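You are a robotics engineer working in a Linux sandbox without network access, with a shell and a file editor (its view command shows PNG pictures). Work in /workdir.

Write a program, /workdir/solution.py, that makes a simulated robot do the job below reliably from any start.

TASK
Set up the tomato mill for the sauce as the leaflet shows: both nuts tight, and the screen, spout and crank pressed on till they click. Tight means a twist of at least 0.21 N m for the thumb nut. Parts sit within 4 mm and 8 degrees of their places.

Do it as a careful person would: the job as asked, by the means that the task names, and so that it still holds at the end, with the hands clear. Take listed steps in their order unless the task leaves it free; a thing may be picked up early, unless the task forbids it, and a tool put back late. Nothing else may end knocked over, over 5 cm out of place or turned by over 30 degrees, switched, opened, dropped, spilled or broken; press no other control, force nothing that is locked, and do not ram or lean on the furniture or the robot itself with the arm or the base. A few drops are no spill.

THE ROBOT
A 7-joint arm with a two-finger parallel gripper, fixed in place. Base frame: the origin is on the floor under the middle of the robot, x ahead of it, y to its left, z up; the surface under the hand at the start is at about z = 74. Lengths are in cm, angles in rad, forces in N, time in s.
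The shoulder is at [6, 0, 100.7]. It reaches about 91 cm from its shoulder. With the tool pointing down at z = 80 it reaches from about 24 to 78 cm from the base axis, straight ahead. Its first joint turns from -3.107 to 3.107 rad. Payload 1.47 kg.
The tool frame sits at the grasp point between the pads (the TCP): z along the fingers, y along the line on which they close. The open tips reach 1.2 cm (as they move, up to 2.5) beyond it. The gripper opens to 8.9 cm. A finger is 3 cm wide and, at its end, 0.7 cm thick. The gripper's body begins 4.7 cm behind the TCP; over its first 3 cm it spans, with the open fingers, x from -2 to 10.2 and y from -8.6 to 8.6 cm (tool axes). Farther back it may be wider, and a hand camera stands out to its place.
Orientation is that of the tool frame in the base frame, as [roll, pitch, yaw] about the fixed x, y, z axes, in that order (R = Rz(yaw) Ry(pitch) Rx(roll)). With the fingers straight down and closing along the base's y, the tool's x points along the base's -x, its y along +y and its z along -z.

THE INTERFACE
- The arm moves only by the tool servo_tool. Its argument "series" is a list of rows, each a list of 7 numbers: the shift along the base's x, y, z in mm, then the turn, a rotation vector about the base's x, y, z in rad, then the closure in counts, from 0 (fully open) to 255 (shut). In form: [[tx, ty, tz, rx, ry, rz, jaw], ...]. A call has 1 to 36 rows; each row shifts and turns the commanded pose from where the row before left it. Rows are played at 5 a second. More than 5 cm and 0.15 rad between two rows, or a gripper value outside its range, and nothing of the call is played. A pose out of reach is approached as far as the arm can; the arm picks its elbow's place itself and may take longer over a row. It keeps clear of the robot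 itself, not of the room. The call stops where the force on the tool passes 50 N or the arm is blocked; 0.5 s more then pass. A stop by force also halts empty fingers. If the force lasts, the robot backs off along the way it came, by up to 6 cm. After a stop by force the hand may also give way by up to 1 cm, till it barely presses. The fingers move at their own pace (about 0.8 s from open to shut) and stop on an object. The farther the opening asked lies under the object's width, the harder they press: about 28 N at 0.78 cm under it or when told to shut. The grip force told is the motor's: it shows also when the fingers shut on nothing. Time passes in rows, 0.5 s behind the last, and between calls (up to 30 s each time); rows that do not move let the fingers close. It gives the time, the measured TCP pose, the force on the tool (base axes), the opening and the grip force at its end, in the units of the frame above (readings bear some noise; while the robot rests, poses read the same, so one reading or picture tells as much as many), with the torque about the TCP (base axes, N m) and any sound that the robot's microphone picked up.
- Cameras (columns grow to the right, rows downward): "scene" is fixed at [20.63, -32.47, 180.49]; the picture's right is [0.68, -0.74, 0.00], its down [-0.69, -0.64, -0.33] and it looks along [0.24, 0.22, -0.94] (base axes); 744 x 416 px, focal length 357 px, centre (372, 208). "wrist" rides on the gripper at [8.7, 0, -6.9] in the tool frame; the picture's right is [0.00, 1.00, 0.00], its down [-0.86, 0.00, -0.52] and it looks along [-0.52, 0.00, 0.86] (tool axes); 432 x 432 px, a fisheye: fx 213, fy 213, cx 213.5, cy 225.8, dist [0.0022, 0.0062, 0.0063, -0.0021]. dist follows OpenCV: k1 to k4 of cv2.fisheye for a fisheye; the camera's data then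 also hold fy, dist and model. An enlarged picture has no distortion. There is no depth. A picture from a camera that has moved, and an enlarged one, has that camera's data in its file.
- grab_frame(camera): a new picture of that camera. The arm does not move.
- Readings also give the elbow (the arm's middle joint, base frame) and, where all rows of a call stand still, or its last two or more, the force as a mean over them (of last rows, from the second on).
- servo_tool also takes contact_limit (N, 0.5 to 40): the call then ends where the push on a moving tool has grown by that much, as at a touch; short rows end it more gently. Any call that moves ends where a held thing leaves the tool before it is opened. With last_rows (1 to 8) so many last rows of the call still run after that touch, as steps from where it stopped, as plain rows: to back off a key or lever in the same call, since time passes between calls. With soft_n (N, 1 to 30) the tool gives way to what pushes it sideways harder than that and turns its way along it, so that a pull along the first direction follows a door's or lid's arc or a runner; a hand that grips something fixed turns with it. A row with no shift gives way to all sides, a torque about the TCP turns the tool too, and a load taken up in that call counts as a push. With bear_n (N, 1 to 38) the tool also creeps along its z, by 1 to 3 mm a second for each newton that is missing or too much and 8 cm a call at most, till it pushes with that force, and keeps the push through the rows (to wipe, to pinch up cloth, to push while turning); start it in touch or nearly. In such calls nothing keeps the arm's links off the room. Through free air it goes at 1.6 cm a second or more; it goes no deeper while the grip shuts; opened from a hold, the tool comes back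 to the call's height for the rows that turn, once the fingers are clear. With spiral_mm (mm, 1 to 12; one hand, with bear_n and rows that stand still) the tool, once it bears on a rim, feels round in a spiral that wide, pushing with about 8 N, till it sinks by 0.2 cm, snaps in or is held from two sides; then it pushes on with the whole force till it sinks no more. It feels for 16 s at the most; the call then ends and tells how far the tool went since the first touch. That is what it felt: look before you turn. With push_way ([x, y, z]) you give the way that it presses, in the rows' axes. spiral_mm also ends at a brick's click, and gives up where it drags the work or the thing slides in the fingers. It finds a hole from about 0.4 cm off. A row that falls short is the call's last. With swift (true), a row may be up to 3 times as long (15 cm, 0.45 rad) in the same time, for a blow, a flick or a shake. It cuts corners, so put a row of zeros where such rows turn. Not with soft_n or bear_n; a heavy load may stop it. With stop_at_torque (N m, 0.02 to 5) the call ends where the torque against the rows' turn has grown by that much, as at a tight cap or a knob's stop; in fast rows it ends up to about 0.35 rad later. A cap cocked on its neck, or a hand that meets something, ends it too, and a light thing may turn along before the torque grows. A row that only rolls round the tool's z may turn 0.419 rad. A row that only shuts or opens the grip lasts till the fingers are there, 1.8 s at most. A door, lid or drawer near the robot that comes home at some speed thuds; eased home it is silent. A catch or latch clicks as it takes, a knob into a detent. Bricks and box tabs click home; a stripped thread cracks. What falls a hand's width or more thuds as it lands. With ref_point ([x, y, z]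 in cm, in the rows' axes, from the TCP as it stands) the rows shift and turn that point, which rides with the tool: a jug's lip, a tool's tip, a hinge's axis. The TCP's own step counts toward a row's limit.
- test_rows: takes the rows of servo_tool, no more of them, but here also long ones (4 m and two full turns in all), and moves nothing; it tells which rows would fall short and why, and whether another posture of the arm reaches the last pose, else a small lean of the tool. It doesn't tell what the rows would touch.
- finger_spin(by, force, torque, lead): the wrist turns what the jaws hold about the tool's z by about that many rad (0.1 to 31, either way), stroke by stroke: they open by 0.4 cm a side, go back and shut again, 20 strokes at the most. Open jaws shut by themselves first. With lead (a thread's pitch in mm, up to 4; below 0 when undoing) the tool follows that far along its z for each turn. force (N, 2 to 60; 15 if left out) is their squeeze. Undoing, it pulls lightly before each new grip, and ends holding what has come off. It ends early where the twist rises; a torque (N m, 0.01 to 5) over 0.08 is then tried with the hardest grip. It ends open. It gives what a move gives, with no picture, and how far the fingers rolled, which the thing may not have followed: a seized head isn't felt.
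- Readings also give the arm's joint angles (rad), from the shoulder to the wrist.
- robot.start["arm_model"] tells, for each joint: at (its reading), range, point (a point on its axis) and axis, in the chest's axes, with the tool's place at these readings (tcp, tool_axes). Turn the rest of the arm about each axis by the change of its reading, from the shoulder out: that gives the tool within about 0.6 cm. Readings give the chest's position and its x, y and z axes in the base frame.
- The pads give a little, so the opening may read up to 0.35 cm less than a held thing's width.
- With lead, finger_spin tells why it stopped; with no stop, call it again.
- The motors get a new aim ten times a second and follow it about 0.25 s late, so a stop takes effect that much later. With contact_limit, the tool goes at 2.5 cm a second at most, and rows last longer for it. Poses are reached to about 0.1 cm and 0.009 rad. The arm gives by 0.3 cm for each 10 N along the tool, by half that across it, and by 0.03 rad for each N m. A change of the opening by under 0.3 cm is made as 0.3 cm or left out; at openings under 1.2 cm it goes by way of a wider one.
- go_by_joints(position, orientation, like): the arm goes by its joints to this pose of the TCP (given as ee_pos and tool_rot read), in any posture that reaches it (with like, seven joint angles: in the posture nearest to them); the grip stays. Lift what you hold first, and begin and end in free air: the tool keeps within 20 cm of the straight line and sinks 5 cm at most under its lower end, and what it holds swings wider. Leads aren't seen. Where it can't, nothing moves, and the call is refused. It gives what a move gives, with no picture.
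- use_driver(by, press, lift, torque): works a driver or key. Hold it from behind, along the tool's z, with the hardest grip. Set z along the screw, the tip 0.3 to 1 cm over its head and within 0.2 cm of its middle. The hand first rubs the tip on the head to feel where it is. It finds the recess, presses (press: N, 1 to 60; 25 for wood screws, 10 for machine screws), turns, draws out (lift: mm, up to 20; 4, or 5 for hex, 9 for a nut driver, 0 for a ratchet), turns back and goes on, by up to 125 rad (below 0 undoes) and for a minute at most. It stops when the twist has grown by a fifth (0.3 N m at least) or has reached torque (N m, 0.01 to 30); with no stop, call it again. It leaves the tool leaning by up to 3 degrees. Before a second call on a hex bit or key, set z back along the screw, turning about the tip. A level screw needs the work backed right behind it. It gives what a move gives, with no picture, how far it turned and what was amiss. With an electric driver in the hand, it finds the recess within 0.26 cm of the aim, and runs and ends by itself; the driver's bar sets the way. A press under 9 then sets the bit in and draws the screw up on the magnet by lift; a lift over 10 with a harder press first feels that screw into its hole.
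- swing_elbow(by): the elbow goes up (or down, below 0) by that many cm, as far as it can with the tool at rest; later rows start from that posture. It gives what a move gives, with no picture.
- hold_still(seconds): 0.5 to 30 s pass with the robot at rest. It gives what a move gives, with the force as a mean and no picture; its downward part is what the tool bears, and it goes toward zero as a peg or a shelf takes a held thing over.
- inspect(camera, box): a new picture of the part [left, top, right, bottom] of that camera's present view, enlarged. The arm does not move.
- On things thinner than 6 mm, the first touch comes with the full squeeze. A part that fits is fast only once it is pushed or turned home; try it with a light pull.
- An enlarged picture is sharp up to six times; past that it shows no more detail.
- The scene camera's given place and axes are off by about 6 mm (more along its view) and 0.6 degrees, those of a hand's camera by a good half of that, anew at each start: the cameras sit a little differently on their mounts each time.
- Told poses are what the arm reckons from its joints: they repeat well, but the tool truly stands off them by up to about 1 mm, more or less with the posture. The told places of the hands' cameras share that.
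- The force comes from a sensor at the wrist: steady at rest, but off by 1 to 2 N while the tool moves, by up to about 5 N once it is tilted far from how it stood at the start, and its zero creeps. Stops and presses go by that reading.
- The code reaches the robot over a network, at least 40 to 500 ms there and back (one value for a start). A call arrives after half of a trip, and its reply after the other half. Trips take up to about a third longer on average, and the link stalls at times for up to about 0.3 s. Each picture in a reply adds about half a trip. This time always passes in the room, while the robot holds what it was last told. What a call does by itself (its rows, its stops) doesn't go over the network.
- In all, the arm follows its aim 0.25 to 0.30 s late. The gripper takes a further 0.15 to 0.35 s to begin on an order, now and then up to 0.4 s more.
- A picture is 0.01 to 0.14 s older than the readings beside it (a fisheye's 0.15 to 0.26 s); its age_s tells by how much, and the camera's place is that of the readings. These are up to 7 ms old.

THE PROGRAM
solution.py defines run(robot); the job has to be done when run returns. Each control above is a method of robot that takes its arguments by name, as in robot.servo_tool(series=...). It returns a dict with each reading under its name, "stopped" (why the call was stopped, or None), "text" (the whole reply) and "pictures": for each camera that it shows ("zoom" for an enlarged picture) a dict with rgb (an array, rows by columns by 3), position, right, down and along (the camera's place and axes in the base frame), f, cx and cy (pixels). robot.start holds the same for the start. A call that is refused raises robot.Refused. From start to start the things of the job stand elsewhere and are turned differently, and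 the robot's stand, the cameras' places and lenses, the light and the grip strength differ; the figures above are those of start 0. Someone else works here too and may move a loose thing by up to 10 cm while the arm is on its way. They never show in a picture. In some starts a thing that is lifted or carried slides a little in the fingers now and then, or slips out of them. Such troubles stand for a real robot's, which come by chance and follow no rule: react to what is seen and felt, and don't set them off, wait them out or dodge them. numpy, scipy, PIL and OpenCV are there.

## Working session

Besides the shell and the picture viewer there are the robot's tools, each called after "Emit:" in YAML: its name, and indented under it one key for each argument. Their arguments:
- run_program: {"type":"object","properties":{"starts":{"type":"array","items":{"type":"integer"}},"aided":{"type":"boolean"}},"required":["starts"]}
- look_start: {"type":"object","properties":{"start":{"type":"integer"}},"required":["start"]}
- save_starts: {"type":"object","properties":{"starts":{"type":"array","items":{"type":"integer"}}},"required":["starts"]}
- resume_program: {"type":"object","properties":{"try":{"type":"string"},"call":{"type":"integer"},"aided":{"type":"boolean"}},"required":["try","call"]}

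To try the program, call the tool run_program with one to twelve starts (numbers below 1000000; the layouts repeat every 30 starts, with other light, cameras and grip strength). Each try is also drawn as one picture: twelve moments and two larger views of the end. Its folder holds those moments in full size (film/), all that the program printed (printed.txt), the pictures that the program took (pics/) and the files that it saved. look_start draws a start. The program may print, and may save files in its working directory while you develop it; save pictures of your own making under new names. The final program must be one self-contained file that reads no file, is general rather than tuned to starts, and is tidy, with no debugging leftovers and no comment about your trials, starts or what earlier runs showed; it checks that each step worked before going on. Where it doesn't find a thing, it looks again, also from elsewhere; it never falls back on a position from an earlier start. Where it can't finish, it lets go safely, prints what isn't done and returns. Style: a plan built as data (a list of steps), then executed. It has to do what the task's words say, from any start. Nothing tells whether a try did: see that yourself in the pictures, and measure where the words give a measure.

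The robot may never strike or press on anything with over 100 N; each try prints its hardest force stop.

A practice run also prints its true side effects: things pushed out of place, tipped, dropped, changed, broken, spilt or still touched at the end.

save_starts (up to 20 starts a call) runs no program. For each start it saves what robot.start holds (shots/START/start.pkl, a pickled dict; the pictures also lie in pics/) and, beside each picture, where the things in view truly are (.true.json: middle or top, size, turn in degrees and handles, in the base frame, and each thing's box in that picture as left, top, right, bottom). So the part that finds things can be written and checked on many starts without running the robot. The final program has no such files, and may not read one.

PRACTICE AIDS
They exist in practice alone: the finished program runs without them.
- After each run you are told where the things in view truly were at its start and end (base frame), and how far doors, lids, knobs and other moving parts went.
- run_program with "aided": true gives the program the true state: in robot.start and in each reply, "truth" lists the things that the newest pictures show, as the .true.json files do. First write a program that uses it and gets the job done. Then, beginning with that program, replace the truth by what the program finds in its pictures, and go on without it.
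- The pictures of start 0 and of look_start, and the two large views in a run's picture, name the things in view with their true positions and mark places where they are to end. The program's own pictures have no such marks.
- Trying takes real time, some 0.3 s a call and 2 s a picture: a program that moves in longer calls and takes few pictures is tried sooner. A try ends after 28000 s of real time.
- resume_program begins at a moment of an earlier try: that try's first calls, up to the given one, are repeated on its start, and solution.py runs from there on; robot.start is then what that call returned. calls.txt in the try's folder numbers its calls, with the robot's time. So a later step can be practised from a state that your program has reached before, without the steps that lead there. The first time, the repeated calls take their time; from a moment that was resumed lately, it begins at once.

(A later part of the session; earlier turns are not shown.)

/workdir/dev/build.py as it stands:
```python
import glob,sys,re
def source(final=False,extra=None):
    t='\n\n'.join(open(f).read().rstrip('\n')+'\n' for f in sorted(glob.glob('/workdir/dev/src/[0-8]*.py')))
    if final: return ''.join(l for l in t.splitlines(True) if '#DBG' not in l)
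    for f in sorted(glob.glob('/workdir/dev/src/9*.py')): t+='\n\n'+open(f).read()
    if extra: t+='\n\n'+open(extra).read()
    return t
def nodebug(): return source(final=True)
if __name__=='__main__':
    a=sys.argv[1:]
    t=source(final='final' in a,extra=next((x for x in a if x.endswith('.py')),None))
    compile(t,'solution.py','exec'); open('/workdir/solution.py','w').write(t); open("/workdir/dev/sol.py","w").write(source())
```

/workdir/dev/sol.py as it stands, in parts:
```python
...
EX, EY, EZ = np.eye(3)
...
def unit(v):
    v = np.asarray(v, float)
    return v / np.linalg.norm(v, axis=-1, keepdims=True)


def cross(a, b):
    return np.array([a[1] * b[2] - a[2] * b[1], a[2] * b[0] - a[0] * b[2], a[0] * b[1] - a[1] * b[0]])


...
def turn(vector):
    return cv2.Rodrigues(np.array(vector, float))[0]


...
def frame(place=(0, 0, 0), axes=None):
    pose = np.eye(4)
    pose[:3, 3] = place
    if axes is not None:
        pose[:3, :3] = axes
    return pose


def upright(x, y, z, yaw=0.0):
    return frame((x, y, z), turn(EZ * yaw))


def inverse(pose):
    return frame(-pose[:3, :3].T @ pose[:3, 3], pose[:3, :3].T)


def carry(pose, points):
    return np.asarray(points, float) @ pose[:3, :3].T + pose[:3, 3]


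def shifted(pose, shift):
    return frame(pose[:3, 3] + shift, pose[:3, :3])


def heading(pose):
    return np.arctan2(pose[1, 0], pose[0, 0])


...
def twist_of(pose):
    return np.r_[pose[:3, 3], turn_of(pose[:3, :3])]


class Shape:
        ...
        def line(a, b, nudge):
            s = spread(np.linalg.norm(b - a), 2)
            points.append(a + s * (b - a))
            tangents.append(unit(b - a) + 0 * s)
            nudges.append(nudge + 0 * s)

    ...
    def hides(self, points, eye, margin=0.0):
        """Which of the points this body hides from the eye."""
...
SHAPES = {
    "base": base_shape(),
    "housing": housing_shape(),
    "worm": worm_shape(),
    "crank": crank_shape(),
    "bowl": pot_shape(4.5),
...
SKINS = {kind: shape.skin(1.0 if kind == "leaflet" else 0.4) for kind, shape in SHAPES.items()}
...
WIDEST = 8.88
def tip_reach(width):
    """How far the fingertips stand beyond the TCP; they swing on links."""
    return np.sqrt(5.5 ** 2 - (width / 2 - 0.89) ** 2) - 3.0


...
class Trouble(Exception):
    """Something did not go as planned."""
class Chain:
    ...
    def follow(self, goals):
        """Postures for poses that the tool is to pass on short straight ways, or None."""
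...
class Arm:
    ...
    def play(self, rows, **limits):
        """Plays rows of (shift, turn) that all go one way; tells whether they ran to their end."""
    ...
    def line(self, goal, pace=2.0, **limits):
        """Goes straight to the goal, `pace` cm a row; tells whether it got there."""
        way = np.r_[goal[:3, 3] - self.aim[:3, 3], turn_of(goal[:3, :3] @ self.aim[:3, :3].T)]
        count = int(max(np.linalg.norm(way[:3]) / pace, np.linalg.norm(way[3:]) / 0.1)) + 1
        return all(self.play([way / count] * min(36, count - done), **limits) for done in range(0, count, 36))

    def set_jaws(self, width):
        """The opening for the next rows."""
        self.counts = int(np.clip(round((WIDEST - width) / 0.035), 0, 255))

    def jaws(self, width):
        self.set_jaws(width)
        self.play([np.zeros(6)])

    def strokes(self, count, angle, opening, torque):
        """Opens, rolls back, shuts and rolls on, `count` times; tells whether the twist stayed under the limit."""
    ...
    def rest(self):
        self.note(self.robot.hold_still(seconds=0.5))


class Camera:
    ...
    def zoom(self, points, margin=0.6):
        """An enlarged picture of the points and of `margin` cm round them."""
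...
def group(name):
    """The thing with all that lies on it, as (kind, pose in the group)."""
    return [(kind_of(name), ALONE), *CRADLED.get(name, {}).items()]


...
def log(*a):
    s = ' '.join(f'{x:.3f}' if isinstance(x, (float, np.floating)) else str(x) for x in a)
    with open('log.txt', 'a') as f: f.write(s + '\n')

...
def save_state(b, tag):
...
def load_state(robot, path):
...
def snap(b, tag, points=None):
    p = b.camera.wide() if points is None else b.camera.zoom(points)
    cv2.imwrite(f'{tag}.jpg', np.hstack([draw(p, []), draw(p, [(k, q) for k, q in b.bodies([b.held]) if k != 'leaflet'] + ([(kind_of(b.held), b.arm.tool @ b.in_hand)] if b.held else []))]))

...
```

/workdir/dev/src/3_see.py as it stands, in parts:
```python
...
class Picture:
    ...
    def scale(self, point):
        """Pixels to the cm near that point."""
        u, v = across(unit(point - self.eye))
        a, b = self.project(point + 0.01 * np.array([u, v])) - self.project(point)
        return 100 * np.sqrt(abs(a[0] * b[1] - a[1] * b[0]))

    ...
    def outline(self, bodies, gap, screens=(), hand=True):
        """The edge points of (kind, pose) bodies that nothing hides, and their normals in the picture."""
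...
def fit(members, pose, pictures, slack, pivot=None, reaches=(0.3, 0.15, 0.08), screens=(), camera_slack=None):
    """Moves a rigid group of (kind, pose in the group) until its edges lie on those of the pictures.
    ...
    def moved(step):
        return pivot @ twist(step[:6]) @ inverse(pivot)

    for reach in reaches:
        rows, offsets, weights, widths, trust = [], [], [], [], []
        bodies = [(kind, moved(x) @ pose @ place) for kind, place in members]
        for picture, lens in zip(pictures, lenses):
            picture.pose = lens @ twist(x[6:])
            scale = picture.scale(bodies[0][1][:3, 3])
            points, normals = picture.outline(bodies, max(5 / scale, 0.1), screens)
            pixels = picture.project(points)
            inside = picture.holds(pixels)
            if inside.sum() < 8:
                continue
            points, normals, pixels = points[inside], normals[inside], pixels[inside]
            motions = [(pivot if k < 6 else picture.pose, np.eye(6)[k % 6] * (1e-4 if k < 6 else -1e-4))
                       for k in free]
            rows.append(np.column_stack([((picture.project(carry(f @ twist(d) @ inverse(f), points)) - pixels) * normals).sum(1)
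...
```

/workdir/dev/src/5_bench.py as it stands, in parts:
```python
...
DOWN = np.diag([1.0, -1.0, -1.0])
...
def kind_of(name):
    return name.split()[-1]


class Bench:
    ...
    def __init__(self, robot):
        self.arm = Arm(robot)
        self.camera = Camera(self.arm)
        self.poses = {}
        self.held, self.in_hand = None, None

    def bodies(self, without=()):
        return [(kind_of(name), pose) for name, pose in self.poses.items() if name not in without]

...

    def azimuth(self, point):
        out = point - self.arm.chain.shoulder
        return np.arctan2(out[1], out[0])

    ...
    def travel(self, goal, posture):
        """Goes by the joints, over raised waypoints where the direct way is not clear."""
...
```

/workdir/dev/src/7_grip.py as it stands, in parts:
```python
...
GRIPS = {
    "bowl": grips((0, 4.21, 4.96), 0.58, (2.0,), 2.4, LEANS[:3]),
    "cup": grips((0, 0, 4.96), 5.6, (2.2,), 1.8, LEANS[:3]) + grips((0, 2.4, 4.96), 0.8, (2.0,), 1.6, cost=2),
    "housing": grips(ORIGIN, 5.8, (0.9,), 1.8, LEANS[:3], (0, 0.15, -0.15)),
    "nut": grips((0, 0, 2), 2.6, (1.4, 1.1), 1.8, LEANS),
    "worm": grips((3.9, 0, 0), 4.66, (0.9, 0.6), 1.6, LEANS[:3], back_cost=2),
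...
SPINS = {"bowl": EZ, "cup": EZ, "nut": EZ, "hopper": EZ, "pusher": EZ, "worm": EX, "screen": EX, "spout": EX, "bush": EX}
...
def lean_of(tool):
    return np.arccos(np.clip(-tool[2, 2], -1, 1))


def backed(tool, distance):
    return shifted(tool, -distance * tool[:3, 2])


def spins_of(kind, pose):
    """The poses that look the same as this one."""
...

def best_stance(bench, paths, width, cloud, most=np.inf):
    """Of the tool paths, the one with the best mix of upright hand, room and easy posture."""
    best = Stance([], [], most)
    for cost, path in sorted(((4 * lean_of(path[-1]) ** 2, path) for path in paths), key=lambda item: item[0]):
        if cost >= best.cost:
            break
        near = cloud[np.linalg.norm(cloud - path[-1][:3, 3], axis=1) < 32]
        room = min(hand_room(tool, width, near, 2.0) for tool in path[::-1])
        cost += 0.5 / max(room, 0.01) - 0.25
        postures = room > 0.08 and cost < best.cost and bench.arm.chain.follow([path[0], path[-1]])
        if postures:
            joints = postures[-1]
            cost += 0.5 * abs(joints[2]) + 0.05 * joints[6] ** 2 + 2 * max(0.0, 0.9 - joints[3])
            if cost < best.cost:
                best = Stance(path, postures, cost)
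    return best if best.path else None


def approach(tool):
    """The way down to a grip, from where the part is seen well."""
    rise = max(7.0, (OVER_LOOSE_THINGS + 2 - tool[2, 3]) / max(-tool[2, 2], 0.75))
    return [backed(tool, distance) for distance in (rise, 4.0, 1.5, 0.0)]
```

Emit:
resume_program:
  try: "015_start0"
  call: 207

```text
start 0: the program ran to its end; ended at 492 s after 1 calls; force stops 0; side effects: mill nut1 is still touched; picture: runs/016_start0/film.png
truly, at the start (base frame, cm): mill housing middle [62.0, 32.5, 78.3], turned -45.0 degrees; mill worm middle [70.4, -31.2, 79.0], turned -20.0 degrees; spacer bush middle [38.6, 28.5, 77.0], turned -49.0 degrees; hopper middle [48.6, -42.0, 77.7], turned -75.0 degrees; tomato pusher middle [45.5, -8.2, 79.4], turned -68.0 degrees; pulp bowl middle [35.5, 4.4, 76.5], turned 66.0 degrees; skin cup middle [46.3, 21.4, 76.5], turned -98.0 degrees; thumb nut middle [43.5, -16.5, 75.0], turned -101.0 degrees; thumb nut middle [39.3, 17.8, 75.0], turned 63.0 degrees; cone screen middle [60.8, -29.2, 79.1], turned 81.0 degrees; skin spout middle [64.4, -40.6, 79.0], turned 96.0 degrees; mill crank middle [31.8, 33.7, 77.1], turned 53.0 degrees; crank rest middle [33.7, 32.2, 75.2], turned -37.0 degrees
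truly, at the end (base frame, cm): mill housing middle [52.7, 5.8, 87.4], turned -160.0 degrees; mill worm middle [70.4, -31.2, 79.0], turned -20.0 degrees; spacer bush middle [38.6, 28.5, 77.0], turned -49.0 degrees; hopper middle [48.6, -42.0, 77.7], turned -75.0 degrees; tomato pusher middle [45.5, -8.2, 79.4], turned -68.0 degrees; pulp bowl middle [55.3, -3.5, 77.9], turned 51.0 degrees; skin cup middle [57.8, -12.9, 77.9], turned -173.0 degrees; thumb nut middle [58.5, 6.4, 84.7], turned -64.0 degrees; cone screen middle [60.8, -29.2, 79.1], turned 81.0 degrees; skin spout middle [64.4, -40.6, 79.0], turned 96.0 degrees; mill crank middle [31.8, 33.7, 77.1], turned 53.0 degrees; crank rest middle [33.7, 32.2, 75.2], turned -37.0 degrees; leaflet middle [84.8, 6.1, 87.3], turned -75.0 degrees; drying rack middle [66.2, -33.0, 76.3], turned -73.0 degrees
```

```bash
cd /workdir/runs/016_start0; cat log.txt; cat printed.txt
```

```text
  #1 servo t492 r3 [0. 0. 0.] {'bear_n': 8, 'spiral_mm': 4} [47.41  3.31 87.36] F [0.3 0.5 0.1] T [0.02 0.   0.  ] w 2.720 27.900  mean force: [-2.02, 1.79, 5.13] | the tool went since the first touch: [-0.01, 0.06, -0.6] | stopped in row 3: it sank and bears again, or is held from two sides; the commanded pose is now the measured one
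time_s: 492.2
ee_pos: [47.41, 3.31, 87.36]
tool_rot: [-3.131, 0.0, 0.009]
force: [0.3, 0.5, 0.1]
mean force: [-2.02, 1.79, 5.13]
torque: [0.02, 0.0, 0.0]
gripper_width: 2.72
grasp_force: 27.9
joint angles: [0.093, -0.047, -0.016, 2.384, 0.012, 0.805, 0.058]
elbow: [9.9, 0.29, 130.19]
joints allow a turn about the tool's z of: [2.967, -3.142]
the tool went since the first touch: [-0.01, 0.06, -0.6]
chest position: [0.01, -0.0, 100.7]
chest axes: [[1.0, 0.0, 0.0], [0.0, 1.0, 0.0], [0.0, 0.0, 1.0]]
stopped in row 3: it sank and bears again, or is held from two sides; the commanded pose is now the measured one
['stopped', 'text', 'time_s', 'ee_pos', 'tool_rot', 'force', 'mean force', 'torque', 'gripper_width', 'grasp_force', 'joint angles', 'elbow', "joints allow a turn about the tool's z of", 'the tool went since the first touch', 'chest position', 'chest axes', 'stopped in row 3', 'pictures']
```

```bash
cd /workdir/dev; cat > src/8_work.py <<'EOF'
# ---------------------------------------------------------------- the work

STROKE, NUT_OPENING, TIGHT = 1.0, 3.5, 0.31
HARDEST_PUSH = 42.0


@dataclass
class Step:
    """Puts a part at `seat` in its parent's frame, along `way`, from `run` cm off; at `sight` cm it is aimed afresh.
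    `mate` does the last stretch, in which the fingers can carry it up to `short` cm from the seat."""
    part: str
    parent: str
    seat: tuple
    way: np.ndarray
    run: float
    sight: float
    mate: object
    short: float = 0.0


class Fitter:
    """Carries out one step. `drift` is how the mill is seen to stand off its place from the present stance."""

    def __init__(self, bench, step):
        self.bench, self.arm, self.camera, self.step = bench, bench.arm, bench.camera, step
        self.name, self.kind = step.part, kind_of(step.part)
        self.drift = np.eye(4)
        self.grip = None

    @property
    def seat(self):
        return self.drift @ self.bench.poses[self.step.parent] @ frame(self.step.seat)

    @property
    def way(self):
        return self.seat[:3, :3] @ self.step.way

    @property
    def part(self):
        return self.arm.tool @ self.bench.in_hand if self.bench.held else self.drift @ self.bench.poses[self.name]

    @property
    def left(self):
        """How far the part still is from its seat."""
        return (self.seat[:3, 3] - self.part[:3, 3]) @ self.way

    def placing(self, in_hand, width, most=np.inf):
        """The best stance for seating the part as it lies in the hand."""
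        step, bench = self.step, self.bench
        paths = [[shifted(seat @ inverse(in_hand), -self.way * distance) for distance in (step.run, step.sight, step.short)]
                 for seat in spins_of(self.kind, self.seat)]
        mark = self.seat[:3, 3] - self.way
        return best_stance(bench, paths, width + 0.8, bench.cloud([self.name]), most,
                           lambda path: 2.0 * (self.kind == "nut" and bench.hides(mark, path[1])))

    def choose(self):
        """The grip that suits both picking and seating, and the stance for picking."""
        best, least, cloud = None, np.inf, self.bench.cloud()
        for grip in sorted(GRIPS[self.kind], key=lambda grip: grip.cost):
            paths = [approach(pose @ grip.tool) for pose in spins_of(self.kind, self.bench.poses[self.name])]
            pick = best_stance(self.bench, paths, grip.opening, cloud, least - grip.cost)
            place = pick and self.placing(inverse(grip.tool), grip.width, least - grip.cost - pick.cost)
            if place:
                best, least = (grip, pick), grip.cost + pick.cost + place.cost
        if best is None:
            raise Trouble(f"no grip on the {self.name} is in reach")
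        return best

    def points(self, kind, pose):
        return carry(pose, SKINS[kind][::3])

    def spot(self):
        """Measures the part where it lies; tells whether it is there."""
        bench, pose = self.bench, self.bench.poses[self.name]
        picture = self.camera.zoom(self.points(self.kind, pose), 1.2)
        lying = SPINS.get(self.kind) is not EZ and self.kind != "housing"
        slack = (0.5, 0.3, 0.05, 0.01, 0.01, 0.03) if lying else (0.5, 0.5, 0.01, 0, 0, 0.05)
        rolls = np.arange(6) * np.pi / 3 if self.kind == "worm" else [0]
        match = max((fit(group(self.name), pose @ frame(axes=turn(EX * roll)), [picture], np.add(slack, (0, 0, 0, len(rolls) > 1, 0, 0)),
                         upright(*pose[:3, 3], heading(pose)), (0.6, 0.35, 0.2, 0.1, 0.06), bench.bodies([self.name])) for roll in rolls),
                    key=lambda match: match.share)
        if match.share > 0.4:
            bench.poses[self.name] = match.pose
        return match.share > 0.4

    def pick(self):
        bench, arm = self.bench, self.arm
        self.grip, stance = self.choose()
        bench.travel(stance.path[0], stance.postures[0])
        arm.jaws(WIDEST)
        if not self.spot():
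            raise Trouble(f"the {self.name} is not where it was")
        pose = bench.poses[self.name]
        spin = self.lined_up(stance.path[-1] @ inverse(self.grip.tool), pose)
        tool = spin @ self.grip.tool
        arm.set_jaws(self.grip.opening)
        if not (arm.line(backed(tool, 4.5)) and arm.line(tool, 0.5, contact_limit=6)):
            raise Trouble(f"the hand met something on its way to the {self.name}")
        arm.jaws(0)
        if abs(arm.width - self.grip.width) > 0.5:
            raise Trouble(f"the {self.name} is not between the fingers")
        bench.held, bench.in_hand = self.name, inverse(arm.tool) @ pose
        arm.line(shifted(tool, 1.5 * unit(EZ - tool[:3, 2])), 0.5)
        arm.line(shifted(tool, 6 * unit(EZ - tool[:3, 2])), 1.5)

    def lined_up(self, pose, target):
        """The target pose, spun about the part's own axis so as to be nearest to `pose`."""
        if self.kind not in SPINS:
            return target
        have, want = pose[:3, :3] @ SPINS[self.kind], target[:3, :3] @ SPINS[self.kind]
        return frame(target[:3, 3], turn(unit(cross(have, want) + 1e-12) * np.arccos(np.clip(have @ want, -1, 1))) @ pose[:3, :3])

    def aim_at(self, distance):
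        """The tool pose that holds the part that far from its seat."""
        return shifted(self.lined_up(self.part, self.seat), -distance * self.way) @ inverse(self.bench.in_hand)

    def measure_held(self):
        bench, tool = self.bench, self.arm.tool
        small = self.kind in ("nut", "bush")
        match = fit(group(self.name), self.part, [self.camera.zoom(self.points(self.kind, self.part))],
                    (0.2, 0.1, 0.01 if small else 0.1, 0.01, 0.01 if small else 0.05, 0.01), tool @ frame((0, 0, 1.2)),
                    (0.4, 0.25, 0.15, 0.08, 0.06), bench.bodies([self.name]))
        if match.share < 0.3:
            raise Trouble(f"the {self.name} is not seen in the hand")
        bench.in_hand = inverse(tool) @ match.pose

    def measure_mill(self):
        """Takes a picture of the seat's surroundings and finds the drift in it."""
        bench = self.bench
        names = [name for name in bench.mill if name != self.name and (name != "base" or self.step.parent == "base")]
        members = [(kind_of(name), bench.poses[name]) for name in names]
        points = np.vstack([self.points(*member) for member in members])
        picture = self.camera.zoom(points[np.linalg.norm(points - self.seat[:3, 3], axis=1) < 10])
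        match = fit(members, self.drift, [picture], (0.08, 0.08, 0.05, 0.002, 0.002, 0.003), frame(self.seat[:3, 3]),
                    (0.25, 0.15, 0.08, 0.06), [*bench.bodies([self.name, *names]), (self.kind, self.part)])
        if match.share > 0.35:
            self.drift = match.pose

    def sight(self):
        """Measures the held part and its seat from where the hand stands."""
        self.arm.rest()
        self.measure_held()
        self.measure_mill()

    def bring(self):
        bench, arm, step = self.bench, self.arm, self.step
        stance = self.placing(bench.in_hand, arm.width)
        if stance is None:
            raise Trouble(f"the {self.name} cannot be brought to its seat in this grip")
        bench.travel(stance.path[0], stance.postures[0])
        self.sight()
        if step.run > step.sight:
            arm.line(self.aim_at(step.run))
            if not arm.line(self.aim_at(step.sight), 0.5, contact_limit=6):
                raise Trouble(f"the {self.name} met something before its seat")
            self.sight()
        arm.line(self.aim_at(step.sight))

    def slide(self, distance, force):
        """Goes on along the way till the part is that far from its seat or the force has grown so much."""
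        return self.arm.line(shifted(self.arm.aim, (self.left - distance) * self.way), 0.2, contact_limit=force)

    def enter(self, within, distance):
        """Slides the part toward that distance; where it bears on a rim short of `within`, feels round for the hole."""
        for _ in range(3):
            self.slide(distance, 5)
            if self.left < within:
                return
            self.arm.play([np.zeros(6)] * 3, bear_n=8, spiral_mm=4, push_way=self.way.tolist())
        raise Trouble(f"the {self.name} does not go in")

    def press(self):
        """Pushes along the way, a little harder each time, till a click is heard; tells whether it was."""
        arm, clicks = self.arm, self.arm.clicks
        for _ in range(16):
            if arm.clicks > clicks or -arm.force @ self.way > HARDEST_PUSH - 6 or not arm.line(shifted(arm.aim, 0.1 * self.way)):
                break
        return arm.clicks > clicks

    def let_go(self):
        bench, arm = self.bench, self.arm
        arm.line(shifted(arm.aim, (arm.tool - arm.aim)[:3, 3] @ self.way * self.way))
        bench.poses[self.name] = inverse(self.drift) @ self.lined_up(self.part, shifted(self.seat, -max(self.left, 0) * self.way))
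        arm.jaws(arm.width + 1.0)
        bench.held = None
        self.withdraw()

    def withdraw(self):
        arm = self.arm
        arm.line(backed(arm.aim, 4.0), 1.0)
        arm.line(backed(arm.aim, 4.0))

    def check(self):
        """Measures where the part sits on the mill."""
        bench = self.bench
        self.arm.jaws(WIDEST)
        self.measure_mill()
        match = fit(group(self.name), self.part, [self.camera.zoom(self.points(self.kind, self.part))],
                    np.r_[0.08 + 0.2 * abs(self.step.way), 0.3 if self.kind == "worm" else 0.01, 0.01, 0.01],
                    frame(self.part[:3, 3], self.seat[:3, :3]), (0.4, 0.25, 0.15, 0.08, 0.06), bench.bodies([self.name]))
        if match.share < 0.3:
            raise Trouble(f"the {self.name} is not seen on the mill")
        bench.poses[self.name] = inverse(self.drift) @ match.pose
        log('CHECK', self.name, match.share, twist_of(inverse(self.seat) @ self.part))  #DBG

    def set_down(self):
        self.enter(0.25, -0.4)
        self.let_go()

    def screw_on(self):
        self.enter(1.05, 0.2)
        self.let_go()
        self.tighten()

    def tighten(self):
        """Winds the nut down in strokes that keep clear of the housing, and draws it tight."""
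        bench, arm = self.bench, self.arm
        options = []
        for yaw in (np.pi / 2, -np.pi / 2):
            middle = self.seat @ frame((0.8 + tip_reach(2.7)) * EZ, turn(EZ * yaw) @ DOWN)
            ends = [middle @ upright(0, 0, 0, roll) for roll in (-STROKE / 2, STROKE / 2)]
            postures = arm.chain.follow([backed(middle, 7), *ends])
            if postures:
                options.append((abs(postures[0][6]), middle, ends, postures[0]))
        if not options:
            raise Trouble(f"the {self.name} is out of reach")
        _, middle, (first, last), posture = min(options, key=lambda option: option[0])
        bench.travel(backed(middle, 7), posture)
        arm.set_jaws(NUT_OPENING)
        if not (arm.line(backed(middle, 3)) and arm.line(middle, 0.3, contact_limit=5)):
            raise Trouble(f"the hand met something on its way to the {self.name}")
        arm.line(last)
        if not any(not arm.strokes(4, STROKE, NUT_OPENING, 0.15) and self.draw_tight(first) for _ in range(18)):
            raise Trouble(f"the {self.name} does not get tight")
        arm.line(middle)
        bench.poses[self.name] = inverse(self.drift) @ shifted(self.seat, 0.1 * EZ)
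        self.withdraw()

    def draw_tight(self, first):
        """One slow stroke, which ends once the twist stays high; tells whether it did."""
        arm, twists = self.arm, []
        arm.jaws(NUT_OPENING)
        arm.line(first)
        arm.jaws(0)
        for roll in np.arange(1, 21) * STROKE / 20:
            arm.line(first @ upright(0, 0, 0, roll))
            twists.append(-arm.torque @ first[:3, 2])
            tight = len(twists) >= 3 and np.median(twists[-3:]) > TIGHT
            if tight:
                break
        arm.jaws(NUT_OPENING)
        return tight

    def do(self):
        self.pick()
        self.bring()
        self.step.mate(self)
        self.check()
        self.bench.mill.append(self.name)


PLAN = [
    Step("bowl", "base", (8.7, 0, 1.4), -EZ, 2.5, 2.5, Fitter.set_down),
    Step("cup", "base", (18.3, 0, 1.4), -EZ, 2.5, 2.5, Fitter.set_down),
    Step("housing", "base", (0, 0, 12.5), -EZ, 4.0, 4.0, Fitter.set_down),
    Step("far nut", "base", (0, 5.8, 9.58), -EZ, 5.0, 2.4, Fitter.screw_on),
    Step("near nut", "base", (0, -5.8, 9.58), -EZ, 5.0, 2.4, Fitter.screw_on),
    Step("worm", "housing", (-3.9, 0, 0), -EX, 16.5, 9.2, Fitter.set_down, 5.8),
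    Step("screen", "housing", (2.5, 0, 0), -EX, 12.0, 2.6, Fitter.set_down),
    Step("spout", "screen", (10.9, 0, 0), -EX, 3.0, 3.0, Fitter.set_down),
    Step("bush", "housing", (-6.95, 0, 0), EX, 5.8, 5.8, Fitter.set_down),
    Step("crank", "housing", (-9.1, 0, 0), EX, 3.0, 3.0, Fitter.set_down),
    Step("hopper", "housing", (0, 0, 3.6), -EZ, 3.2, 3.2, Fitter.set_down),
    Step("pusher", "hopper", (0, 0, -0.6), -EZ, 9.5, 3.6, Fitter.set_down),
]
LOOSE = ["hopper", "rack", "bowl", "cup", "rest", "housing", "pusher", "far nut", "near nut"]
EOF
python3 - <<'EOF'
p='src/7_grip.py'; s=open(p).read()
s=s.replace('''def best_stance(bench, paths, width, cloud, most=np.inf):''','''def best_stance(bench, paths, width, cloud, most=np.inf, drawback=lambda path: 0.0):''')
s=s.replace('''((4 * lean_of(path[-1]) ** 2, path) for path''','''((4 * lean_of(path[-1]) ** 2 + drawback(path), path) for path''')
open(p,'w').write(s)
p='src/5_bench.py'; s=open(p).read()
s=s.replace('''        self.poses = {}
''','''        self.poses, self.mill = {}, ["base"]
''')
s=s.replace('''    def azimuth(self, point):''','''    def hides(self, point, tool):
        """Whether the mill hides the point from the camera with the tool in that pose."""
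        eye = (tool @ self.camera.mount)[:3, 3]
        backs = ((SHAPES[kind_of(name)], inverse(self.poses[name])) for name in self.mill if name != "base")
        return any(shape.hides(carry(back, [point]), carry(back, eye), 0.3)[0] for shape, back in backs)

    def azimuth(self, point):''')
open(p,'w').write(s)
p='src/3_see.py'; s=open(p).read()
s=s.replace("scale = picture.scale(bodies[0][1][:3, 3])\n            points, normals = picture.outline(bodies, max(5","scale = picture.scale(pivot[:3, 3])\n            points, normals = picture.outline(bodies, max(5")
open(p,'w').write(s)
EOF
cat > x2.py <<'EOF'
def run(robot):
    b = load_state(robot, '/workdir/runs/015_start0/state_4.pkl'); arm = b.arm
    b.mill = ['base', 'bowl', 'cup']
    Fitter(b, PLAN[2]).check(); b.mill += ['housing', 'far nut']
    for i in (4,):
        log('== step', PLAN[i].part)
        Fitter(b, PLAN[i]).do()
        save_state(b, i + 1)
    f = Fitter(b, PLAN[5]); f.pick(); log(b.in_hand)
    save_state(b, 'a')
    f.bring(); log(b.in_hand)
    save_state(b, 'b')
    f.enter(6.0, 5.8)
    snap(b, 'in')
    save_state(b, 'c')
EOF
python3 build.py x2.py
```

```text
(no output)
```

Emit:
resume_program:
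  try: "015_start0"
  call: 186

```text
start 0: the program crashed; ended at 1033 s after 487 calls; force stops 0; side effects: mill housing is still touched; picture: runs/017_start0/film.png
truly, at the start (base frame, cm): mill housing middle [62.0, 32.5, 78.3], turned -45.0 degrees; mill worm middle [70.4, -31.2, 79.0], turned -20.0 degrees; spacer bush middle [38.6, 28.5, 77.0], turned -49.0 degrees; hopper middle [48.6, -42.0, 77.7], turned -75.0 degrees; tomato pusher middle [45.5, -8.2, 79.4], turned -68.0 degrees; pulp bowl middle [35.5, 4.4, 76.5], turned 66.0 degrees; skin cup middle [46.3, 21.4, 76.5], turned -98.0 degrees; thumb nut middle [43.5, -16.5, 75.0], turned -101.0 degrees; thumb nut middle [39.3, 17.8, 75.0], turned 63.0 degrees; cone screen middle [60.8, -29.2, 79.1], turned 81.0 degrees; skin spout middle [64.4, -40.6, 79.0], turned 96.0 degrees; mill crank middle [31.8, 33.7, 77.1], turned 53.0 degrees; crank rest middle [33.7, 32.2, 75.2], turned -37.0 degrees
truly, at the end (base frame, cm): mill housing middle [52.7, 5.8, 87.4], turned -142.0 degrees; mill worm middle [70.4, -31.2, 79.0], turned -20.0 degrees; hopper middle [48.6, -42.0, 77.7], turned -75.0 degrees; tomato pusher middle [45.5, -8.2, 79.4], turned -68.0 degrees; pulp bowl middle [55.3, -3.5, 77.9], turned 51.0 degrees; skin cup middle [57.8, -12.9, 77.9], turned -173.0 degrees; thumb nut middle [58.5, 6.4, 84.7], turned -64.0 degrees; thumb nut middle [47.3, 3.3, 85.0], turned -100.0 degrees; cone screen middle [60.8, -29.2, 79.1], turned 81.0 degrees; skin spout middle [64.4, -40.6, 79.0], turned 96.0 degrees; leaflet middle [84.8, 6.1, 87.3], turned -75.0 degrees; drying rack middle [66.2, -33.0, 76.3], turned -73.0 degrees
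Traceback (most recent call last):
  File "solution.py", line 1498, in run
    Fitter(b, PLAN[i]).do()
    ~~~~~~~~~~~~~~~~~~~~~^^
  File "solution.py", line 1375, in do
    self.step.mate(self)
    ~~~~~~~~~~~~~~^^^^^^
  File "solution.py", line 1331, in screw_on
    self.tighten()
    ~~~~~~~~~~~~^^
  File "solution.py", line 1352, in tighten
    raise Trouble(f"the {self.name} does not get tight")
<run_path>.Trouble: the near nut does not get tight
```

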